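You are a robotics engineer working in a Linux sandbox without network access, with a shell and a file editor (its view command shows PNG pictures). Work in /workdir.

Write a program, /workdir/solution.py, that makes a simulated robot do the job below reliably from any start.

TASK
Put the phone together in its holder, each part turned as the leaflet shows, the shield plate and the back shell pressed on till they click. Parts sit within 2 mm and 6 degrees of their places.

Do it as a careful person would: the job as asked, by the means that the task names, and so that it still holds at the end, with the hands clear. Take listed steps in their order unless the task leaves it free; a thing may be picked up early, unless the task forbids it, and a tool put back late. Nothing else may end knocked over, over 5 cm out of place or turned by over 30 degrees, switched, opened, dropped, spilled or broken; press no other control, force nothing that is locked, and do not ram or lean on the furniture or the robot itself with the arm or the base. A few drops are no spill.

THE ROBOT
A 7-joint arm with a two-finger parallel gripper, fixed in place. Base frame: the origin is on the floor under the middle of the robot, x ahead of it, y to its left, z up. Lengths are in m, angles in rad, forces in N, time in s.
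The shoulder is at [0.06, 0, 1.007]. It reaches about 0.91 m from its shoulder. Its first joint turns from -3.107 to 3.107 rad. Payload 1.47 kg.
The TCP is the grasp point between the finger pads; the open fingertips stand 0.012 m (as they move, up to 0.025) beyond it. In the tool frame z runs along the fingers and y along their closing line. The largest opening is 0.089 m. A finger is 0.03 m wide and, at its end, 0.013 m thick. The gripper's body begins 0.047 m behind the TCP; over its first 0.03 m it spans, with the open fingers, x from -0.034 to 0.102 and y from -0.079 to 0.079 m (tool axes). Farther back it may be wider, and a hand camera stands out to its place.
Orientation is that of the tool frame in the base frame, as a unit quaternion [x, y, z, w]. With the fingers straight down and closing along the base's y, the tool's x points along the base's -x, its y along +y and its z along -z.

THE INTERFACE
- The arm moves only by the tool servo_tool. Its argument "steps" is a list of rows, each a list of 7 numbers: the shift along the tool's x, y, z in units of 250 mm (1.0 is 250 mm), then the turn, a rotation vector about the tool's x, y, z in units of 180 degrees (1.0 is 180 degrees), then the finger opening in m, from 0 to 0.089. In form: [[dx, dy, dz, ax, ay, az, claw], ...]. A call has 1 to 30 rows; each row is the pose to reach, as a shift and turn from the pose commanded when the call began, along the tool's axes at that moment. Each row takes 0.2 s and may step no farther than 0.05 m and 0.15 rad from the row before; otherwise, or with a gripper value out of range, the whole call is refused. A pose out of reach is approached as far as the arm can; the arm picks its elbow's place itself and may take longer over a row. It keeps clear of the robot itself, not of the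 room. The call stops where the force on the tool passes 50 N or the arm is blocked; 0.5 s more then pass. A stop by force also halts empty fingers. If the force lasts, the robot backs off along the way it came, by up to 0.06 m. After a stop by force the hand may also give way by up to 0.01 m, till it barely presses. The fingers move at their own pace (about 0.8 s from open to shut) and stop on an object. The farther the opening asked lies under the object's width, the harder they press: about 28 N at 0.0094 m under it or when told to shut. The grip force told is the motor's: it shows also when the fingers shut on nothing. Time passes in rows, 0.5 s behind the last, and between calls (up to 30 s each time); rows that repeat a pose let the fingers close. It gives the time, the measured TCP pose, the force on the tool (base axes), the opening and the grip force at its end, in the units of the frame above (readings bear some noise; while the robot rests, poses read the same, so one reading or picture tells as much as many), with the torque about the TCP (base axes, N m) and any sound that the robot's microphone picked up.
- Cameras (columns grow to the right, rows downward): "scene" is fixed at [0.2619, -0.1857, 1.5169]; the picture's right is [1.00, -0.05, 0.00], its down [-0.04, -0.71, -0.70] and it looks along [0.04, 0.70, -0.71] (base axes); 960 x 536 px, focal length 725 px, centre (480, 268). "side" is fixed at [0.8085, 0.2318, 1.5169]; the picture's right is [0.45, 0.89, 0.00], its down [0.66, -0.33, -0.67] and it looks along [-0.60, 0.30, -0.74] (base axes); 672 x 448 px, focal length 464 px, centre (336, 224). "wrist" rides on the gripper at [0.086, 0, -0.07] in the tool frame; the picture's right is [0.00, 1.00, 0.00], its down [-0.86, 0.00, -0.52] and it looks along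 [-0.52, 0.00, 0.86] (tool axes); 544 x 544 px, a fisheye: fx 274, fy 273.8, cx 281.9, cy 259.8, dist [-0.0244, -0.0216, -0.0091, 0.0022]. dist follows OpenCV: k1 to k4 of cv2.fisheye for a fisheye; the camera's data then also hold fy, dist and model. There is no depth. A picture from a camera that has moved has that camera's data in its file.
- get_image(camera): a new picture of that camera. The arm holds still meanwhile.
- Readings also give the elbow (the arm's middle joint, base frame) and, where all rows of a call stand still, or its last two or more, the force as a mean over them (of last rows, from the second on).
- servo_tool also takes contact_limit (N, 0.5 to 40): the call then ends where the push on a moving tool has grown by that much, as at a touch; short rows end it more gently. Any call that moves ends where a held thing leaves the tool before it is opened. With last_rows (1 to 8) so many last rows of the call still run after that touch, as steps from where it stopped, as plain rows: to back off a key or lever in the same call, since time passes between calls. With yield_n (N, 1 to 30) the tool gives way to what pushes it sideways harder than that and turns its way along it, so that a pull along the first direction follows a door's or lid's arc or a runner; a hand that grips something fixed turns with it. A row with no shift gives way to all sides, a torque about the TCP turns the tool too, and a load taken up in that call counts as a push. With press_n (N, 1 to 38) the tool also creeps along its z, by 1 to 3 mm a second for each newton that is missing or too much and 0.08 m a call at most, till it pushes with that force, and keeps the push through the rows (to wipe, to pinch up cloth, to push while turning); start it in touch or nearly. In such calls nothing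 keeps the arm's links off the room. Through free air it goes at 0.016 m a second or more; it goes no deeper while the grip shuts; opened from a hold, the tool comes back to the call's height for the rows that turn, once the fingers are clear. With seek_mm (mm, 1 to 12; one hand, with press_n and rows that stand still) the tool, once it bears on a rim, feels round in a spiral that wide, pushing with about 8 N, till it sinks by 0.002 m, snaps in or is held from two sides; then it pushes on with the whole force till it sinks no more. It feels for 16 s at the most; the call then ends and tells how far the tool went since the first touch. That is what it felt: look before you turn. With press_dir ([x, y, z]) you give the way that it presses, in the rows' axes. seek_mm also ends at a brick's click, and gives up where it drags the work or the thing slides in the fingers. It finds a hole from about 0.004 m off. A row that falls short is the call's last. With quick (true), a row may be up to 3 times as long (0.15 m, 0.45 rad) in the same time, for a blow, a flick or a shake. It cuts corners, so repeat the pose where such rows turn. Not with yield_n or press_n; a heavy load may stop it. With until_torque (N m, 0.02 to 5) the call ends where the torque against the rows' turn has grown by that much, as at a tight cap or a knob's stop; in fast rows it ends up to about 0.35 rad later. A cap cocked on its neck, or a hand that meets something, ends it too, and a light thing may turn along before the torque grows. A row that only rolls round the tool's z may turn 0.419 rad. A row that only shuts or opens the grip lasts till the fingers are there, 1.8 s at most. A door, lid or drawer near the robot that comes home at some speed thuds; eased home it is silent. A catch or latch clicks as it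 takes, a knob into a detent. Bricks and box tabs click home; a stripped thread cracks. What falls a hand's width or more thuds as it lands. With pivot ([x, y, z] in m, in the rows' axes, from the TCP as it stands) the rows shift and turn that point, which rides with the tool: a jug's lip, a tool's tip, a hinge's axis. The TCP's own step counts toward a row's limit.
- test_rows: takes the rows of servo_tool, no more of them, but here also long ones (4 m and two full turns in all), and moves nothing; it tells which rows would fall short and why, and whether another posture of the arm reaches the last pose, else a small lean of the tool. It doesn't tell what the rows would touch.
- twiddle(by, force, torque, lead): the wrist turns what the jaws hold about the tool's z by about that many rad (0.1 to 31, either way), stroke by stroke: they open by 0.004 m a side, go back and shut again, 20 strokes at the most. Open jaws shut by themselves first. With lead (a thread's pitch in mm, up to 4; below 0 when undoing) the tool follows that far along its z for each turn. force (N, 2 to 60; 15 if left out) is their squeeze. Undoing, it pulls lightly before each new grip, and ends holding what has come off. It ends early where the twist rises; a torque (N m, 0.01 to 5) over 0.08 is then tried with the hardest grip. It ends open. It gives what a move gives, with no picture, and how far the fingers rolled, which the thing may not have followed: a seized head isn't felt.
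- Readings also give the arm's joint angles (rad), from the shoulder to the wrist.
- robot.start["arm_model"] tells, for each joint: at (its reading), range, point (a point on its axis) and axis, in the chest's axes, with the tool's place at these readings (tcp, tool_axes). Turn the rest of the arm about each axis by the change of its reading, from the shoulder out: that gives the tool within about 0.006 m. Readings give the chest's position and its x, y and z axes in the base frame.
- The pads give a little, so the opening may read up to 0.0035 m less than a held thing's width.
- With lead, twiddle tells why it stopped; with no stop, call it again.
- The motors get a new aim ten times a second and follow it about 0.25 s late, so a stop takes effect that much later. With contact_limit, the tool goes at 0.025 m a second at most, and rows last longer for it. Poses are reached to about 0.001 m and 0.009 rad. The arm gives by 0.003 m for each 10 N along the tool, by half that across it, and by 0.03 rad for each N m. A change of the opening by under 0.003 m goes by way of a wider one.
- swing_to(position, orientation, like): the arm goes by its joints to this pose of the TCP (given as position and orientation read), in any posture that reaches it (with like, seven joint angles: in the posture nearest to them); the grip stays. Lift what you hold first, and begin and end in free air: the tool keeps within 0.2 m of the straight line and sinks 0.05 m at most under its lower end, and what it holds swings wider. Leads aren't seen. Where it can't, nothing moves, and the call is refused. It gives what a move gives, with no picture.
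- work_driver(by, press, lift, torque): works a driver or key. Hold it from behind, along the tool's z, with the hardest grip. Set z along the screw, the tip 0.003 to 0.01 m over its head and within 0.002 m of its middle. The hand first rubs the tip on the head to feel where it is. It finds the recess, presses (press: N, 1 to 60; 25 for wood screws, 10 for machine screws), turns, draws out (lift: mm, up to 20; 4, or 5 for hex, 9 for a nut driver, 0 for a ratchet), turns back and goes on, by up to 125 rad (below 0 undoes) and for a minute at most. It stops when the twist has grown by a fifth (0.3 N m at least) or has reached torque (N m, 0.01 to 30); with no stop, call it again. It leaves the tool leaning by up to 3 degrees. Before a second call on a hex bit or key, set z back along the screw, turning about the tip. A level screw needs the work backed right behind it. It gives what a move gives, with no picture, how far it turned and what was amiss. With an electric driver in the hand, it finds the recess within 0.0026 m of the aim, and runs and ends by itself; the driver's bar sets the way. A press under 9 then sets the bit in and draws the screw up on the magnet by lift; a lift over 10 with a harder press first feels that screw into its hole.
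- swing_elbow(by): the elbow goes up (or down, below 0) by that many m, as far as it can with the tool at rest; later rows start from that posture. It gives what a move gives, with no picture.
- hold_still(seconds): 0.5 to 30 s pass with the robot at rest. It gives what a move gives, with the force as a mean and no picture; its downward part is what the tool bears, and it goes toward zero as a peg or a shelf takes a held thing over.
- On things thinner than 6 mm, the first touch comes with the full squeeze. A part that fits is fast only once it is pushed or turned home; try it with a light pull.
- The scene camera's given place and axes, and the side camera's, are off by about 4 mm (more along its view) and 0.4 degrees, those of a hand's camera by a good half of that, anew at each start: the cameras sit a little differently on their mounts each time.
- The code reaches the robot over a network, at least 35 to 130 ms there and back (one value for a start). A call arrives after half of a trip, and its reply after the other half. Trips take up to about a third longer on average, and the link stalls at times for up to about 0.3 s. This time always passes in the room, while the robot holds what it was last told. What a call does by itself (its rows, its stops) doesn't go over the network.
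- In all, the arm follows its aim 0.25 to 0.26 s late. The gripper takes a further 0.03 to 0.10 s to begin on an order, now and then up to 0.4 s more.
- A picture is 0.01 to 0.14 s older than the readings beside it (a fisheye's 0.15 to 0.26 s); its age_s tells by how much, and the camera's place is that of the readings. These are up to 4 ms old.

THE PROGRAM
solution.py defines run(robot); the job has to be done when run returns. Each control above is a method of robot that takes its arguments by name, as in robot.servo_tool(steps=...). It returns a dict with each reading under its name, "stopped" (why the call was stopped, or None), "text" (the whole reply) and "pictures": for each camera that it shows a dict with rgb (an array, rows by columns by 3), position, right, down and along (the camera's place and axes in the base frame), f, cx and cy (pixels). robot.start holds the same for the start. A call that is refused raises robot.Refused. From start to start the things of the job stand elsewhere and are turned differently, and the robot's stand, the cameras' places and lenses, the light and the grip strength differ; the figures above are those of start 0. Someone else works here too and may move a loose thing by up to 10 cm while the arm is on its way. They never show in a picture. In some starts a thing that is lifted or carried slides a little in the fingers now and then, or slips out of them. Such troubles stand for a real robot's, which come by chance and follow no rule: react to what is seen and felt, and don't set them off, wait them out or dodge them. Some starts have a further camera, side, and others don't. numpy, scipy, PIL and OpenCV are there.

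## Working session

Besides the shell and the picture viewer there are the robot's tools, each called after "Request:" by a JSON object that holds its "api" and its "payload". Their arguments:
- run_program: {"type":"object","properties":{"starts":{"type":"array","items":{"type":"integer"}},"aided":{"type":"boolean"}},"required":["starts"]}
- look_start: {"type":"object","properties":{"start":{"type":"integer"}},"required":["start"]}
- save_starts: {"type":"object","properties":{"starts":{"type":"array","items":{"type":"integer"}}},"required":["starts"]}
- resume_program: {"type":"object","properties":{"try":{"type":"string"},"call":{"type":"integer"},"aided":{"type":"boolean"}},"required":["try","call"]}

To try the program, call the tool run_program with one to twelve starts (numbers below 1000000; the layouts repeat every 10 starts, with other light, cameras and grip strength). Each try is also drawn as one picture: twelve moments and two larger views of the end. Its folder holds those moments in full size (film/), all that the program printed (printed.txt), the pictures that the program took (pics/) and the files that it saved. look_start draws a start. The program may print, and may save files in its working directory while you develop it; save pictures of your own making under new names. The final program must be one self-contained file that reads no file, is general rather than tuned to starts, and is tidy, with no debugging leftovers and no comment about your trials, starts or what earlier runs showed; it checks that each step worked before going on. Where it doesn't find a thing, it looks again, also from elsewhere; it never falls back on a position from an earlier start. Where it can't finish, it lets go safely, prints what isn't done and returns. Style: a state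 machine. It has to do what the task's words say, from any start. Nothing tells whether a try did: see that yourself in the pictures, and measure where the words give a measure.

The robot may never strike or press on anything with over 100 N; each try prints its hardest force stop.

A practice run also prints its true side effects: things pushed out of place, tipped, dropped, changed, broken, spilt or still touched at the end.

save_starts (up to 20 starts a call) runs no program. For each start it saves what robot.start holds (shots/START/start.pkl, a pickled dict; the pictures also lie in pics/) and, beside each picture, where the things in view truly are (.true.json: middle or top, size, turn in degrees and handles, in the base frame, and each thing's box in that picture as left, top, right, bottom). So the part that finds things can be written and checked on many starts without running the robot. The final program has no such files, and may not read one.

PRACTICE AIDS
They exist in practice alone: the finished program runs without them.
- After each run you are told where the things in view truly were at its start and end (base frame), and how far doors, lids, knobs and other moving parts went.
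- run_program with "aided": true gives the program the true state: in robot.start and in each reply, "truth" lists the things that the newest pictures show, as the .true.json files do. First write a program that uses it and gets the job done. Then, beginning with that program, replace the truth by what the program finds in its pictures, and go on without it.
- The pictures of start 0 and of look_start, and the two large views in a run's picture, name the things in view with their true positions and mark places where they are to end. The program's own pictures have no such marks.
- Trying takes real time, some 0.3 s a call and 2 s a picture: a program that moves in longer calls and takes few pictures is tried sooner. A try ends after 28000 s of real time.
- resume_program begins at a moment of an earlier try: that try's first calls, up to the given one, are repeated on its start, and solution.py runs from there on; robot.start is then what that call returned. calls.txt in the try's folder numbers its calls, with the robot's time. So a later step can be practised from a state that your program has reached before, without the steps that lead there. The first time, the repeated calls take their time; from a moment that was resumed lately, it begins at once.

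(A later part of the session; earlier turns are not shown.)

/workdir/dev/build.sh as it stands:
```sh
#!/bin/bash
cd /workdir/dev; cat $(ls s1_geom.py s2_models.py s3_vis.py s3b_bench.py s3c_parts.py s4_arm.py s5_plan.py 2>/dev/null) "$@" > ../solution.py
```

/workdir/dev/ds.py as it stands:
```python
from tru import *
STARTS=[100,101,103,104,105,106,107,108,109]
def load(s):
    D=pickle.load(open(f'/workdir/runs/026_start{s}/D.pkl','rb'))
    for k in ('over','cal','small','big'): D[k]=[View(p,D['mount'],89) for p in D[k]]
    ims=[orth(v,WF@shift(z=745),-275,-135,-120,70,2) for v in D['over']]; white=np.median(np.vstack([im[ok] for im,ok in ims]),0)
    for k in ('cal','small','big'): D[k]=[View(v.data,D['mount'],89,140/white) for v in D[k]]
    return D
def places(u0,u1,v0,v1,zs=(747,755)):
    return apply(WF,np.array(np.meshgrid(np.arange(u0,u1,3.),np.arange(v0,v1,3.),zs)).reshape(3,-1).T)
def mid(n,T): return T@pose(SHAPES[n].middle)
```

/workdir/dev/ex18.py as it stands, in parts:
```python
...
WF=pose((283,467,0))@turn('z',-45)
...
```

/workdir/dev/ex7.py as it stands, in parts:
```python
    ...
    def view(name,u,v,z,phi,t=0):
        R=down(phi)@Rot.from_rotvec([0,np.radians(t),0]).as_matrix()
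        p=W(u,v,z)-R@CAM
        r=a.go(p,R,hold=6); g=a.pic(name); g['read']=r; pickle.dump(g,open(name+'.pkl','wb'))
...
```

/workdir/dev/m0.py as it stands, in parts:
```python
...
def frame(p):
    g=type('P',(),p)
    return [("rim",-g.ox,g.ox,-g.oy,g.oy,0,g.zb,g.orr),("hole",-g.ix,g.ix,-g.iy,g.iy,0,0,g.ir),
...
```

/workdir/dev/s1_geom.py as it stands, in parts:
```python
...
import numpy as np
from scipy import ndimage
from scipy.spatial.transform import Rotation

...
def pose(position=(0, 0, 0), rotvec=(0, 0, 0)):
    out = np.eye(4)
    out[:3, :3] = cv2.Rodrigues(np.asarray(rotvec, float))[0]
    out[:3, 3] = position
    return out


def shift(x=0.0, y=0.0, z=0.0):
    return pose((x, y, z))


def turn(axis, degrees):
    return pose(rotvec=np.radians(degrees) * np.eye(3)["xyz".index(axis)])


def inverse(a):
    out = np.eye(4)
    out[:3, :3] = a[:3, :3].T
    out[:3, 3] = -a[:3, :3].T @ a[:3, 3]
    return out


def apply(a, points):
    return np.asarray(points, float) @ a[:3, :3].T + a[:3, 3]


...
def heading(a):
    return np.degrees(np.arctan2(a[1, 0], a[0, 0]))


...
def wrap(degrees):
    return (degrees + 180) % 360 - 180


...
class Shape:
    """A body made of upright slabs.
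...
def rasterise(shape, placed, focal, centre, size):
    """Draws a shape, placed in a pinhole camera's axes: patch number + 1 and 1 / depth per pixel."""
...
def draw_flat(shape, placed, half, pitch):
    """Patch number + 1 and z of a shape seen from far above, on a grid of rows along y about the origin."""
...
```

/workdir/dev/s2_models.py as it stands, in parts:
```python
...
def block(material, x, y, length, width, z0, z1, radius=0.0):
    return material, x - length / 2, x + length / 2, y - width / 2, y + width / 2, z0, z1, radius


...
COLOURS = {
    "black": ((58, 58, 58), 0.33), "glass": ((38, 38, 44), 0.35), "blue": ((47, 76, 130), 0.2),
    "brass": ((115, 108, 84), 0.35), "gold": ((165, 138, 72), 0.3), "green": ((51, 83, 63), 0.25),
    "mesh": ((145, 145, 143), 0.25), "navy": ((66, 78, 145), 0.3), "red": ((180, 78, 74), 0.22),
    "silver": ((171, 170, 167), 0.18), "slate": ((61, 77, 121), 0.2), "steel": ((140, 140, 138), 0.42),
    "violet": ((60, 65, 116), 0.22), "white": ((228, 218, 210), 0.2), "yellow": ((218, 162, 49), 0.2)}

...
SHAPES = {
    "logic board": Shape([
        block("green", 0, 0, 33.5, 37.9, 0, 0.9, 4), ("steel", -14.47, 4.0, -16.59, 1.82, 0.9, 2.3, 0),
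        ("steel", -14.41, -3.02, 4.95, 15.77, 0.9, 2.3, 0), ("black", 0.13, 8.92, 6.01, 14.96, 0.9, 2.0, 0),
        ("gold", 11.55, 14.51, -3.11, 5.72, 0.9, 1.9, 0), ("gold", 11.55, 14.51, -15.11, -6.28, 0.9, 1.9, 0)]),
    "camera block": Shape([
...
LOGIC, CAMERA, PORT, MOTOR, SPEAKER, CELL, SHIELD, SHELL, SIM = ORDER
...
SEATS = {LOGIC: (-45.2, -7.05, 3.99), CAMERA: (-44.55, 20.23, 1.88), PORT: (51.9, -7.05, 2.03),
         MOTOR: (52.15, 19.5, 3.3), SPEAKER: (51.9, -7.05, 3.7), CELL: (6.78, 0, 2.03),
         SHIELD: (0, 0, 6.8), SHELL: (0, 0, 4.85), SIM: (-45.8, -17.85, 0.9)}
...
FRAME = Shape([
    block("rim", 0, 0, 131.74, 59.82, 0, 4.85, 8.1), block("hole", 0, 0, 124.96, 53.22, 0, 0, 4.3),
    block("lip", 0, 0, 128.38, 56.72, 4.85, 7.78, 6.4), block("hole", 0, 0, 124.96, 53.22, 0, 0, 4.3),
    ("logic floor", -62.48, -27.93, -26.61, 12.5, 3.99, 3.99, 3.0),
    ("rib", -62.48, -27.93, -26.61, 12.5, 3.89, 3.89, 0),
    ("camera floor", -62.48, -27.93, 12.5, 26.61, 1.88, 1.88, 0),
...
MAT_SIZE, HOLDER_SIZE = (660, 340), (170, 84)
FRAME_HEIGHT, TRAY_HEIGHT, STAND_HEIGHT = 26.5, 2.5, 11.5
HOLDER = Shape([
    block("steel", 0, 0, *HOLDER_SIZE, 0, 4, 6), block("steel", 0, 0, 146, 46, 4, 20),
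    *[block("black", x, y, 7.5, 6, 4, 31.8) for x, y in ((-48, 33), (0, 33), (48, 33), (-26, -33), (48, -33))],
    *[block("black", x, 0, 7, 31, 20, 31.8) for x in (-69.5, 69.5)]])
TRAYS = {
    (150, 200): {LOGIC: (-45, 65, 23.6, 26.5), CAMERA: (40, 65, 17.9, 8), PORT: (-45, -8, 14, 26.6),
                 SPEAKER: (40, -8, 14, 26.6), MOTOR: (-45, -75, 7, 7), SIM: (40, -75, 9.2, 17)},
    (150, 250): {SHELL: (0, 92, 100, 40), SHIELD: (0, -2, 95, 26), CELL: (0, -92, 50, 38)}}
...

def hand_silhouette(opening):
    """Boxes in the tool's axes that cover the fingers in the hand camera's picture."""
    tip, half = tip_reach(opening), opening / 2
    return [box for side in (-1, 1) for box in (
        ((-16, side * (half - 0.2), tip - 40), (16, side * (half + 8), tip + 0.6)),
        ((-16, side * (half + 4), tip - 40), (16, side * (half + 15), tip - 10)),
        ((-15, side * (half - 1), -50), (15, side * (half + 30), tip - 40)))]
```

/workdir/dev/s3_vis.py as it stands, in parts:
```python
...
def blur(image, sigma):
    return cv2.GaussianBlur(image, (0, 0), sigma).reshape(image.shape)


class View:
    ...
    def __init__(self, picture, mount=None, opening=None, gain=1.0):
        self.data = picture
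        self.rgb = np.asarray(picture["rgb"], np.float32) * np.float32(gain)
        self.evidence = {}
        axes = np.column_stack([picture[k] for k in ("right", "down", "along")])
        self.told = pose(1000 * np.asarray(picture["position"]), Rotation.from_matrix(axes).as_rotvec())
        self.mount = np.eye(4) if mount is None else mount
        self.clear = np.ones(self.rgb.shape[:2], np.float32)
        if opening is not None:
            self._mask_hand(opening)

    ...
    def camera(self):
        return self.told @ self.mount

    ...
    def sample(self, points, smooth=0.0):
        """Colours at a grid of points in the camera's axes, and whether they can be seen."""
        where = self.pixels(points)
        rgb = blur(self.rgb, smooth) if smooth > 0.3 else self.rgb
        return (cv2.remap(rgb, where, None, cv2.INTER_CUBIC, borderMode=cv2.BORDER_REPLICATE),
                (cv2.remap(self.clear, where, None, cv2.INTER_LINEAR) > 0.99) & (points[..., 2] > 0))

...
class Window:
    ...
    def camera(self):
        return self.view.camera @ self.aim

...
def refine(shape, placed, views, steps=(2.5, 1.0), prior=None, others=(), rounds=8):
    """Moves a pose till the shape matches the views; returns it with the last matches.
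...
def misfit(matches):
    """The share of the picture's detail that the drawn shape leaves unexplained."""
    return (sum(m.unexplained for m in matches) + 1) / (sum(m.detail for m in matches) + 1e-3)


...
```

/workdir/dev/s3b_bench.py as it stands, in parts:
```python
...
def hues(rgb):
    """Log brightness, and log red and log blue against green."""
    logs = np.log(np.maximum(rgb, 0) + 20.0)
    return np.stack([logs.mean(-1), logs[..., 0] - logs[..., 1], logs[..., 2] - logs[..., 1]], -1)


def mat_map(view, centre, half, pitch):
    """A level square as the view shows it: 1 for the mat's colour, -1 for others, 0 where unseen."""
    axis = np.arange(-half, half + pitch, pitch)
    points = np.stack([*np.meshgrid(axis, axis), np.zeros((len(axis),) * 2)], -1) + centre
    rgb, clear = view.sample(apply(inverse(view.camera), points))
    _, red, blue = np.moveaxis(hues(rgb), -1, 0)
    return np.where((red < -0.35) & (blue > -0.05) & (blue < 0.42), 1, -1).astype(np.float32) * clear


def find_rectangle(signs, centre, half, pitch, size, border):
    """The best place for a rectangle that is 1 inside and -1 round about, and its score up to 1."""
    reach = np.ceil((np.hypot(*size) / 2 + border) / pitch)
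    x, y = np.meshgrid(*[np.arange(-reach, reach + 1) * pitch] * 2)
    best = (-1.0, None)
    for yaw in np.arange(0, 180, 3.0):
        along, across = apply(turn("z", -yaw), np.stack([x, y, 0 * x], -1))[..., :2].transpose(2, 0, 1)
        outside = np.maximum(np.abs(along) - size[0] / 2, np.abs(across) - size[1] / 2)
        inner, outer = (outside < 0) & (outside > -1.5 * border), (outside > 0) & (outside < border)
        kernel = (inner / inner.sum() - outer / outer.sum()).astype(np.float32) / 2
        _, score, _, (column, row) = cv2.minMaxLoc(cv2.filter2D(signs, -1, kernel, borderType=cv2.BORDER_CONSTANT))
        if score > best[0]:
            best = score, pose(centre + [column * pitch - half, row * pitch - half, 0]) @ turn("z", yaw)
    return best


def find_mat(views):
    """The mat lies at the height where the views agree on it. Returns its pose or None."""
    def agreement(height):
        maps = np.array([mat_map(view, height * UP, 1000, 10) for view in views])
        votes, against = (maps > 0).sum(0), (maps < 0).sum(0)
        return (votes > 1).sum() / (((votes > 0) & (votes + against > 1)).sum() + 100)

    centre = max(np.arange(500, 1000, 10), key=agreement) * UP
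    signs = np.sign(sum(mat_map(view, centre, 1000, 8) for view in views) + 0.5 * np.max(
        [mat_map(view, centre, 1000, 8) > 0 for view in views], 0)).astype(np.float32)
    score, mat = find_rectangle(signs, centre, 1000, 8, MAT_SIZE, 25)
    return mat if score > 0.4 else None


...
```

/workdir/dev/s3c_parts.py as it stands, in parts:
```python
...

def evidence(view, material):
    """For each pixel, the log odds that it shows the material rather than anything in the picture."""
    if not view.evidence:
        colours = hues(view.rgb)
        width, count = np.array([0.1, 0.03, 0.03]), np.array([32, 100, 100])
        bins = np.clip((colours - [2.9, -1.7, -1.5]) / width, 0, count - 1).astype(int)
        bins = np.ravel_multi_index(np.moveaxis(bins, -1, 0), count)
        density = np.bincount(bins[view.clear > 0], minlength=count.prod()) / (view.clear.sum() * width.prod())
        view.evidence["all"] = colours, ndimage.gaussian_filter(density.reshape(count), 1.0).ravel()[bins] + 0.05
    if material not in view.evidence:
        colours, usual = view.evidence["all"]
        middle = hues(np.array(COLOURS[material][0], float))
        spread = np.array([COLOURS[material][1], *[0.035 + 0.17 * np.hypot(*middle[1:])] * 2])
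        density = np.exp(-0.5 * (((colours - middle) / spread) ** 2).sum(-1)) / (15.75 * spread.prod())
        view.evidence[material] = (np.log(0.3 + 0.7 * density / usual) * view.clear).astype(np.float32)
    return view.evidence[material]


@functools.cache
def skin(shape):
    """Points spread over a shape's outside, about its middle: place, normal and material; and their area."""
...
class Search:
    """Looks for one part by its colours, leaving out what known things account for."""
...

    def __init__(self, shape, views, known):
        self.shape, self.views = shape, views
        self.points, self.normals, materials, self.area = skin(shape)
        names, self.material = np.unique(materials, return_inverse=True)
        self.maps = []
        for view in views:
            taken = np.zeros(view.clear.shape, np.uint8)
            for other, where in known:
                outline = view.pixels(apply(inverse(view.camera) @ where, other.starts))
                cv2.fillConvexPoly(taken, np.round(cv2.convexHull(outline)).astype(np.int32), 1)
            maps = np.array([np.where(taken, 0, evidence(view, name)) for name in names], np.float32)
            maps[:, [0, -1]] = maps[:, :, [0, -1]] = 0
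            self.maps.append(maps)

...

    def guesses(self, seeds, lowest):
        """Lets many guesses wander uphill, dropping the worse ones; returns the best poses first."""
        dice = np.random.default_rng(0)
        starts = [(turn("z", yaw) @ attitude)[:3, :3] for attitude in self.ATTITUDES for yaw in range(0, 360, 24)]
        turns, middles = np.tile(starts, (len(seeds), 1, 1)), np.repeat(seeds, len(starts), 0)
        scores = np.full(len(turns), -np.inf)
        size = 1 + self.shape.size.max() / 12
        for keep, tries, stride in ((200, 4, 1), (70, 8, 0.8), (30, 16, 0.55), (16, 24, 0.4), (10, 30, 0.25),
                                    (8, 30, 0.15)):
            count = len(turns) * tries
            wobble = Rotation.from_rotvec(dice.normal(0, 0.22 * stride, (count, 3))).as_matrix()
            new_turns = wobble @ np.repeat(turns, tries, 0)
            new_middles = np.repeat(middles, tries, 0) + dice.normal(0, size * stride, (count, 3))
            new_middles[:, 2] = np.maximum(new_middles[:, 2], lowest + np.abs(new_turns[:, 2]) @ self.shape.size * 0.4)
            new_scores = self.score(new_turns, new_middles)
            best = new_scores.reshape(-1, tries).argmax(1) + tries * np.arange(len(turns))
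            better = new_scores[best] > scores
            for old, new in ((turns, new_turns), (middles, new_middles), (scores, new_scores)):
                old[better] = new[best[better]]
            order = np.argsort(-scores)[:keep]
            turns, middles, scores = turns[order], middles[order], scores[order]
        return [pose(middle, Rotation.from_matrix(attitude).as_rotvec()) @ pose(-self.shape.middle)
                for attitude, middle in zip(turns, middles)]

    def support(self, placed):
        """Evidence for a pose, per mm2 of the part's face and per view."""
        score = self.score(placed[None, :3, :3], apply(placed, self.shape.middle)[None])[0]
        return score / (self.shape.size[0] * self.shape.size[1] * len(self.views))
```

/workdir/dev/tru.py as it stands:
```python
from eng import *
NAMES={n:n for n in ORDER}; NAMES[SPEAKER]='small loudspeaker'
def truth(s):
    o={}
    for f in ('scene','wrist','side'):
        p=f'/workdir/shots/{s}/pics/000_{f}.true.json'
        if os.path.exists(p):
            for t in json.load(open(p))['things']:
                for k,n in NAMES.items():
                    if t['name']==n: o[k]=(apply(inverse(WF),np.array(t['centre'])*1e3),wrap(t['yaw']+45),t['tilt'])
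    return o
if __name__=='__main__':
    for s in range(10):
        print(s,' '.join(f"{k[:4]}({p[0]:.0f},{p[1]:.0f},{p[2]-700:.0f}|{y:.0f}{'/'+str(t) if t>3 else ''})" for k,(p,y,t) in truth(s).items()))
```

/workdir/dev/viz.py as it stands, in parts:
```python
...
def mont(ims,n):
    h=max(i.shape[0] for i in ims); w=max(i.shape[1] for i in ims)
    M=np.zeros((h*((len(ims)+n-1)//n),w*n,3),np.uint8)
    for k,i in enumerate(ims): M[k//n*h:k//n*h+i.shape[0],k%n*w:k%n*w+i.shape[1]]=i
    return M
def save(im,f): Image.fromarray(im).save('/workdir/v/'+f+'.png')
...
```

```bash
cd /workdir/dev && python - <<'E'
s=open('s2_models.py').read()
s=s.replace('''"yellow": ((218, 162, 49), 0.2)}''','''"yellow": ((218, 162, 49), 0.2),
    "mat": ((52, 122, 145), 0.3), "tray": ((135, 135, 135), 0.2), "shade": ((85, 85, 85), 0.35),
    "floor": ((115, 115, 117), 0.35)}''')
s=s.replace('''def hand_silhouette''','''def hand_silhouette''')
open('s2_models.py','w').write(s)
s=open('s3_vis.py').read()
s=s.replace("        self.evidence = {}\n","")
open('s3_vis.py','w').write(s)
s=open('s3b_bench.py').read()
a=s.index('def mat_map'); b=s.index('def find_rectangle')
s=s[:a]+'''def from_above(view, centre, half, pitch):
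    """Colours of a level square in rows along y, and where the view shows it."""
    axis = np.arange(-int(half / pitch), int(half / pitch) + 1) * pitch
    points = np.stack([*np.meshgrid(axis, axis), np.zeros((len(axis),) * 2)], -1) + centre
    return view.sample(apply(inverse(view.camera), points))


def mat_map(view, centre, half, pitch):
    """1 where a level square has the mat's colour, -1 where it has another, 0 where it is unseen."""
    rgb, clear = from_above(view, centre, half, pitch)
    _, red, blue = np.moveaxis(hues(rgb), -1, 0)
    return np.where((red < -0.35) & (blue > -0.05) & (blue < 0.42), 1, -1).astype(np.float32) * clear


'''+s[b:]
s=s.replace("np.arange(500, 1000, 10)","np.arange(500, 1000, 5)")
s+='''def tray_shape(size, stands=()):
    return Shape([block("tray", 0, 0, *size, 0, TRAY_HEIGHT, 6),
                  *[block("tray", *stand, TRAY_HEIGHT, STAND_HEIGHT) for stand in stands]])


class Bench:
    """Where the frame, the trays and the parts are. A part whose place is unknown is not in `parts`."""

    def __init__(self, mat, frame):
        self.frame = frame
        self.level = frame[2, 3] - FRAME_HEIGHT
        self.mat = pose([*mat[:2, 3], self.level]) @ turn("z", heading(mat))
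        self.trays, self.stands, self.parts = {}, {}, {}

    def add_tray(self, size, rough, views):
        facing = heading(self.frame) + wrap(2 * (heading(rough) - heading(self.frame))) / 2
        rough = pose([*rough[:2, 3], self.level]) @ turn("z", facing)
        tray, _ = refine(tray_shape(size), rough, views, (6, 2.5), (rough, [10, 10, 0.01, 1e-4, 1e-4, 0.1]), rounds=5)
        self.trays[size] = tray_shape(size, TRAYS[size].values()), tray
        self.stands.update({name: tray @ shift(x, y, STAND_HEIGHT) for name, (x, y, _, _) in TRAYS[size].items()})

    def seat(self, name):
        return self.frame @ shift(*SEATS[name])

    def things(self, without=None):
        """Shapes and poses of all that is known to be on the mat."""
        return [(HOLDER, self.frame @ shift(z=-FRAME_HEIGHT)), (FRAME, self.frame), *self.trays.values(),
                *[(SHAPES[name], where) for name, where in self.parts.items() if name != without]]

    def relief(self, origin, half, pitch, without=None):
        """Heights above a level origin, in rows along its y."""
        local, count = inverse(origin), 2 * int(half / pitch) + 1
        heights = np.full((count, count), self.level - origin[2, 3], np.float32)
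        for shape, where in self.things(without):
            if np.linalg.norm((local @ where)[:2, 3]) < 1.42 * half + np.linalg.norm(shape.size) / 2:
                heights = np.maximum(heights, draw_flat(shape, local @ where, half, pitch)[1])
        return heights


'''
open('s3b_bench.py','w').write(s)
s=open('s3c_parts.py').read()
a=s.index('def evidence'); b=s.index('@functools')
s=s[:a]+'''def likelihood(colours, material):
    """How densely a material gives these colours, with a floor for glare and the unforeseen."""
    rgb, brightness = COLOURS[material]
    middle = hues(np.array(rgb, float))
    spread = np.array([brightness, *[0.04 + 0.17 * np.hypot(*middle[1:])] * 2])
    distance = (((colours - middle) / spread).astype(np.float32) ** 2).sum(-1)
    return np.exp(-0.5 * distance) / np.float32(15.75 * spread.prod()) + 2.0


def material_of(patch):
    material, side = patch
    if material == "tray" and side != "top":
        return "shade"
    return material if material in COLOURS else "floor" if "floor" in material else "black"


class Overlook:
    """A level square of a view, with the odds that each pixel shows a material and not the known scene."""

    def __init__(self, view, centre, half, pitch, things, materials):
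        self.eye = view.camera[:3, 3]
        self.focal = (self.eye[2] - centre[2]) / pitch
        self.centre = (self.eye - centre)[:2] / pitch + int(half / pitch)
        rgb, clear = from_above(view, centre, half, pitch)
        colours, names = hues(rgb), list(COLOURS)
        known, self.near = np.full(clear.shape, names.index("mat")), np.zeros(clear.shape, np.float32)
        for shape, where in things:
            seen = np.diag([1.0, 1.0, -1.0, 1.0]) @ pose(-self.eye) @ where
            patch, near = rasterise(shape, seen, self.focal, self.centre, clear.shape)
            numbers = np.array([0] + [names.index(material_of(p)) for p in shape.patches])
            known, self.near = np.where(near > self.near, numbers[patch], known), np.maximum(near, self.near)
        usual = np.zeros(clear.shape, np.float32)
        for number in np.unique(known):
            there = cv2.dilate((known == number).astype(np.uint8), np.ones((3, 3), np.uint8)) > 0
            usual[there] = np.maximum(usual[there], likelihood(colours[there], names[number]))
        self.odds = np.array([np.clip(np.log(likelihood(colours, name) / usual), -2.5, 2.5) * clear
                              for name in materials])
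        self.odds[:, [0, -1]] = self.odds[:, :, [0, -1]] = 0

    def cells(self, offsets):
        """Row and column of points that are given from the eye, and whether nothing known hides them."""
        depth = np.maximum(-offsets[..., 2:], 5.0)
        cells = np.clip(self.focal * offsets[..., :2] / depth + self.centre + 0.5, 0, len(self.near) - 1).astype(int)
        row, column = cells[..., 1], cells[..., 0]
        return row, column, (depth[..., 0] - 1.0) * self.near[row, column] < 1


'''+s[b:]
a=s.index('    def __init__(self, shape, views, known)'); b=s.index('    def guesses')
s=s[:a]+'''    def __init__(self, bench, name, views, centre, half):
        self.shape, self.level = SHAPES[name], bench.level
        self.points, self.normals, materials, self.area = skin(self.shape)
        names, self.material = np.unique(materials, return_inverse=True)
        centre = np.array([*centre[:2], bench.level + 8])
        room, pitch = half + self.shape.size.max() / 2 + 25, 0.55 + self.shape.size.max() / 150
        self.overlooks = [Overlook(view, centre, room, pitch, bench.things(name), names) for view in views]
        ground = bench.relief(pose(centre), half, 2.5, name)
        axis = (np.arange(len(ground)) - len(ground) // 2) * 2.5
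        self.places = np.stack([*np.meshgrid(axis, axis), ground + 3], -1).reshape(-1, 3) + centre
        self.places = self.places[(np.abs(apply(inverse(bench.mat), self.places)[:, :2]) * 2 < MAT_SIZE).all(1)]
        self.spread = 0.22 * np.sqrt(self.shape.size[0] * self.shape.size[1]) / pitch

    def score(self, turns, middles):
        """Log odds, times mm2, for the part in each of these attitudes and places."""
        total = np.zeros(len(turns))
        turned = self.points @ turns.transpose(0, 2, 1).astype(np.float32)
        for overlook in self.overlooks:
            offsets = (middles - overlook.eye).astype(np.float32)
            toward = -np.einsum("nij,ni->nj", turns, offsets) / np.linalg.norm(offsets, axis=1, keepdims=True)
            facing = toward @ self.normals.T
            which, point = np.nonzero(facing > 0.05)
            row, column, free = overlook.cells(turned[which, point] + offsets[which])
            total += np.bincount(which, overlook.odds[self.material[point], row, column] * facing[which, point] * free,
                                 len(turns))
        return total * self.area

    def seeds(self, count):
        """Places, apart from each other, that have the most of the part's colours round them."""
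        shares = np.sqrt(np.bincount(self.material, self.normals[:, 2] + 1.2)).astype(np.float32)
        votes = 0
        for overlook in self.overlooks:
            colours = blur(np.tensordot(shares, np.maximum(overlook.odds, 0) ** 2, 1), self.spread)
            votes = votes + np.sqrt(colours[overlook.cells(self.places - overlook.eye)[:2]])
        chosen = []
        while len(chosen) < count and votes.max() > 0:
            chosen.append(self.places[np.argmax(votes)])
            votes[np.linalg.norm((self.places - chosen[-1])[:, :2], axis=1) < 0.5 * self.shape.size.max() + 6] = -1
        return chosen

'''+s[b:]
s=s.replace('def guesses(self, seeds, lowest)','def guesses(self, seeds)').replace('lowest + np.abs','self.level + np.abs').replace('len(self.views))','len(self.overlooks))')
open('s3c_parts.py','w').write(s)
s=open('s1_geom.py').read()
s=s.replace("from scipy import ndimage\n","")
open('s1_geom.py','w').write(s)
s=open('ds.py').read()
s+='''def bench(D):
    B=Bench(D['mat'],pose(D['F'][:3,3])@turn('z',heading(D['F'])))
    B.mat=WF@shift(0,-35,B.level)
    B.add_tray((150,200),D['P'][150,200],D['small']); B.add_tray((150,250),D['P'][150,250],D['big']); return B
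'''
open('ds.py','w').write(s)
E
export OMP_NUM_THREADS=1 OPENBLAS_NUM_THREADS=1; cat > t11.py <<'E'
from ds import *
for s in STARTS[:4]:
    D=load(s); T=truth(s%10); t=time.time(); B=bench(D); print(s,*[wp(x[1]) for x in B.trays.values()],time.time()-t)
    for n in (LOGIC,PORT,SIM,SPEAKER,MOTOR,CAMERA,SHELL,SHIELD,CELL):
        big=n in (CELL,SHIELD,SHELL); V=D['big' if big else 'small']; sh=SHAPES[n]; t=time.time()
        S=Search(B,n,V,B.trays[(150,250) if big else (150,200)][1][:3,3],140); sd=S.seeds(3); t1=time.time()
        G=S.guesses(sd); t2=time.time()
        P,ms=refine(sh,G[0],V,(3,1.5) if big else (2,1)); B.parts[n]=P
        p,y,tl=T.get(n,(np.zeros(3),0,0))
        print(f' {n[:4]} true({p[0]:.0f},{p[1]:.0f},{p[2]-700:.0f}|{y:.0f}/{tl})',wp(mid(n,G[0])),f'{S.support(G[0]):.2f} ->',wp(mid(n,P)),f'{S.support(P):.2f} q {misfit(ms):.2f} t {t1-t:.1f} {t2-t1:.1f} {time.time()-t2:.1f}')
E
python t11.py
```

```text
100 (-205.5,-25.7,42.0|0/0) (206.1,-29.9,42.0|0/0) 2.96928334236145
 logi true(-234,36,53|-4/25) (-234.5,36.6,51.6|-3/29) 0.70 -> (-234.3,36.3,53.4|-4/25) 0.71 q 0.26 t 1.2 1.6 0.7
 port true(-245,-34,55|11/0) (-244.8,-34.7,54.5|11/11) 1.30 -> (-244.8,-33.6,55.1|11/0) 1.28 q 0.47 t 1.1 1.3 0.6
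 sim  true(-183,-111,46|2/2) (-182.6,-111.1,45.7|2/3) 1.12 -> (-182.7,-110.6,46.1|2/1) 1.10 q 0.27 t 1.3 1.2 0.2
 loud true(-177,-20,52|-21/36) (-176.7,-20.8,49.4|-22/154) 1.45 -> (-176.9,-19.0,51.5|-21/143) 1.42 q 0.55 t 1.3 1.5 0.8
 coin true(-197,-70,47|24/0) (-197.7,-70.0,46.5|-139/16) 1.79 -> (-197.6,-70.3,46.5|-160/7) 1.65 q 0.39 t 1.4 2.1 0.4
 came true(-163,27,51|-1/90) (-162.8,27.2,49.4|-4/87) 0.58 -> (-162.8,26.8,50.6|-0/91) 0.58 q 0.31 t 1.5 2.0 0.3
 back true(204,62,56|0/0) (208.0,62.4,54.0|1/6) 1.20 -> (204.9,61.7,55.3|-0/2) 1.25 q 0.63 t 0.4 1.0 0.7
 shie true(206,-26,55|1/0) (203.1,-137.2,74.0|-87/39) 0.20 -> (203.5,-137.7,65.0|-84/61) 0.15 q 1.08 t 0.4 1.1 0.8
 pouc true(204,-122,56|0/0) (204.7,-118.2,55.8|1/19) 0.97 -> (204.8,-122.3,56.0|0/0) 0.76 q 0.47 t 0.7 1.1 0.5
101 (-205.4,-25.2,41.9|0/0) (204.1,-30.3,41.9|0/0) 2.790912389755249
 logi true(-247,34,55|2/0) (-247.5,33.0,50.9|3/19) 0.48 -> (-247.6,34.4,54.8|2/0) 0.64 q 0.21 t 1.0 1.2 0.5
 port true(-250,-34,55|0/0) (-250.0,-34.5,54.8|1/10) 1.25 -> (-249.9,-33.4,54.7|0/0) 1.16 q 0.40 t 0.9 1.2 0.3
 sim  true(-155,-95,51|8/39) (-154.4,-96.2,50.8|163/44) 0.41 -> (-154.6,-93.5,49.9|-172/38) 0.45 q 0.40 t 1.0 1.0 0.4
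 loud true(-165,-33,55|0/0) (-171.8,-31.9,44.4|-1/171) 0.76 -> (-171.0,-31.3,39.0|5/156) 0.09 q 1.00 t 1.2 1.3 0.6
 coin true(-209,-74,47|-24/0) (-208.2,-74.3,45.8|-86/17) 1.75 -> (-208.2,-74.7,46.2|-108/15) 1.42 q 0.37 t 1.3 2.1 0.3
 came true(-205,-21,48|2/0) (-175.1,-36.6,45.2|91/8) 0.89 -> (-174.1,-36.7,44.7|92/10) 0.86 q 0.81 t 1.1 1.7 0.5
 back true(204,62,56|0/0) (206.7,63.2,55.9|3/6) 1.04 -> (204.5,61.6,55.2|-0/1) 1.12 q 0.62 t 0.4 1.2 0.9
 shie true(210,-29,55|-11/0) (214.5,-190.2,99.9|177/46) 0.35 -> (213.2,-193.6,100.2|180/79) 0.33 q 0.44 t 0.5 1.1 0.7
 pouc true(202,-126,56|1/0) (202.5,-125.1,55.4|7/8) 0.98 -> (202.5,-126.1,55.5|1/0) 1.03 q 0.44 t 0.7 1.0 0.4
103 (-205.4,-25.3,42.1|0/0) (203.9,-30.2,42.1|-0/0) 2.372992753982544
 logi true(-228,29,52|-19/21) (-228.1,29.4,51.2|-23/12) 0.57 -> (-228.6,28.9,51.4|-18/20) 0.57 q 0.23 t 0.8 1.2 0.5
 port true(-250,-34,55|0/0) (-250.3,-34.3,55.3|1/7) 1.24 -> (-250.3,-33.6,54.4|-0/0) 1.19 q 0.40 t 0.8 1.0 0.3
 sim  true(-165,-101,55|0/0) (-165.4,-100.9,54.9|-4/3) 0.94 -> (-165.0,-101.0,54.1|0/1) 0.95 q 0.22 t 0.9 1.1 0.3
 loud true(-177,-49,51|38/34) (-178.0,-48.6,50.5|42/30) 1.09 -> (-177.0,-49.1,50.8|38/35) 1.10 q 0.17 t 1.0 1.1 0.4
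 coin true(-237,-83,47|-1/0) (-236.8,-82.6,45.7|-171/24) 1.79 -> (-237.0,-82.7,46.3|-166/5) 1.56 q 0.33 t 1.3 1.6 0.3
 came true(-164,25,48|-4/0) (-171.7,-100.8,45.8|95/9) 0.40 -> (-172.7,-101.7,43.7|97/21) 0.32 q 1.03 t 1.0 1.6 0.4
 back true(204,62,56|0/0) (202.9,62.5,55.1|2/2) 1.14 -> (204.6,61.9,54.6|-0/3) 1.20 q 0.69 t 0.4 0.9 0.8
 shie true(205,-33,55|0/0) (201.8,-143.2,67.6|-107/30) 0.24 -> (199.6,-150.6,53.9|-108/50) 0.12 q 1.05 t 0.4 0.9 0.6
 pouc true(210,-125,56|-5/0) (210.0,-121.9,55.2|-8/9) 0.95 -> (209.4,-125.4,55.3|-5/1) 0.89 q 0.40 t 0.5 0.8 0.3
104 (-205.0,-24.8,41.9|-0/0) (205.0,-29.8,41.9|-0/0) 1.9296238422393799
 logi true(-250,40,55|0/0) (-231.3,142.9,57.8|-178/64) 0.90 -> (-229.7,145.6,56.7|159/83) 0.73 q 1.30 t 0.9 1.2 0.5
 port true(-250,-34,55|0/0) (-249.9,-33.8,54.0|3/2) 1.26 -> (-249.8,-32.8,54.8|-0/1) 1.21 q 0.38 t 0.8 1.0 0.4
 sim  true(-213,-73,46|-4/2) (-212.7,-72.5,45.6|-1/10) 1.16 -> (-212.5,-72.4,45.5|-4/1) 1.18 q 0.23 t 1.1 1.2 0.2
 loud true(-180,-20,51|-2/30) (-179.6,-20.0,49.7|176/162) 1.15 -> (-179.8,-19.9,50.1|177/146) 1.09 q 0.55 t 1.0 1.2 0.6
 coin true(-166,32,50|4/69) (-166.2,33.3,49.0|-154/83) 1.41 -> (-166.1,32.5,49.5|-146/67) 1.24 q 0.34 t 1.2 1.6 0.3
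 came true(-202,37,48|-11/0) (-221.0,134.6,54.4|12/163) 1.12 -> (-223.2,140.8,48.5|10/131) 0.87 q 0.26 t 1.0 1.5 0.3
 back true(204,62,56|0/0) (205.4,63.7,52.6|2/3) 1.16 -> (205.2,62.2,54.8|-0/2) 1.20 q 0.66 t 0.4 1.0 1.0
 shie true(195,-23,55|-2/0) (206.7,-144.5,67.2|-110/30) 0.29 -> (203.1,-152.3,53.8|-106/44) 0.12 q 1.04 t 0.5 1.1 0.7
 pouc true(210,-127,56|-6/0) (210.2,-127.9,52.0|-6/3) 0.95 -> (210.2,-126.3,55.0|-6/0) 0.89 q 0.40 t 0.6 1.0 0.4
```

```bash
cd /workdir/dev && export OMP_NUM_THREADS=1 OPENBLAS_NUM_THREADS=1; cat > t12.py <<'E'
from ds import *
D=load(103); B=bench(D); V=D['small']; c=B.trays[150,200][1][:3,3]
S=Search(B,CAMERA,V,c,110); print([apply(inverse(WF),x) for x in S.seeds(6)])
ims=[]
for v,o in zip(V[:2],S.overlooks):
    ims.append(u8(from_above(v,np.array([*c[:2],B.level+8]),110+12.75+25,.72)[0]))
    for k in (0,2): ims.append(u8(np.dstack([128+50*o.odds[k]]*3)))
save(mont(ims,3),'a')
E
python t12.py
```

```text
[array([-180.7 ,  -39.45,  747.61]), array([-235.5 ,   22.42,  747.61]), array([-163.02,  -57.13,  747.61]), array([-175.39,  -97.78,  747.61]), array([-182.46,  -58.89,  747.61]), array([-164.79,   25.96,  747.61])]
```

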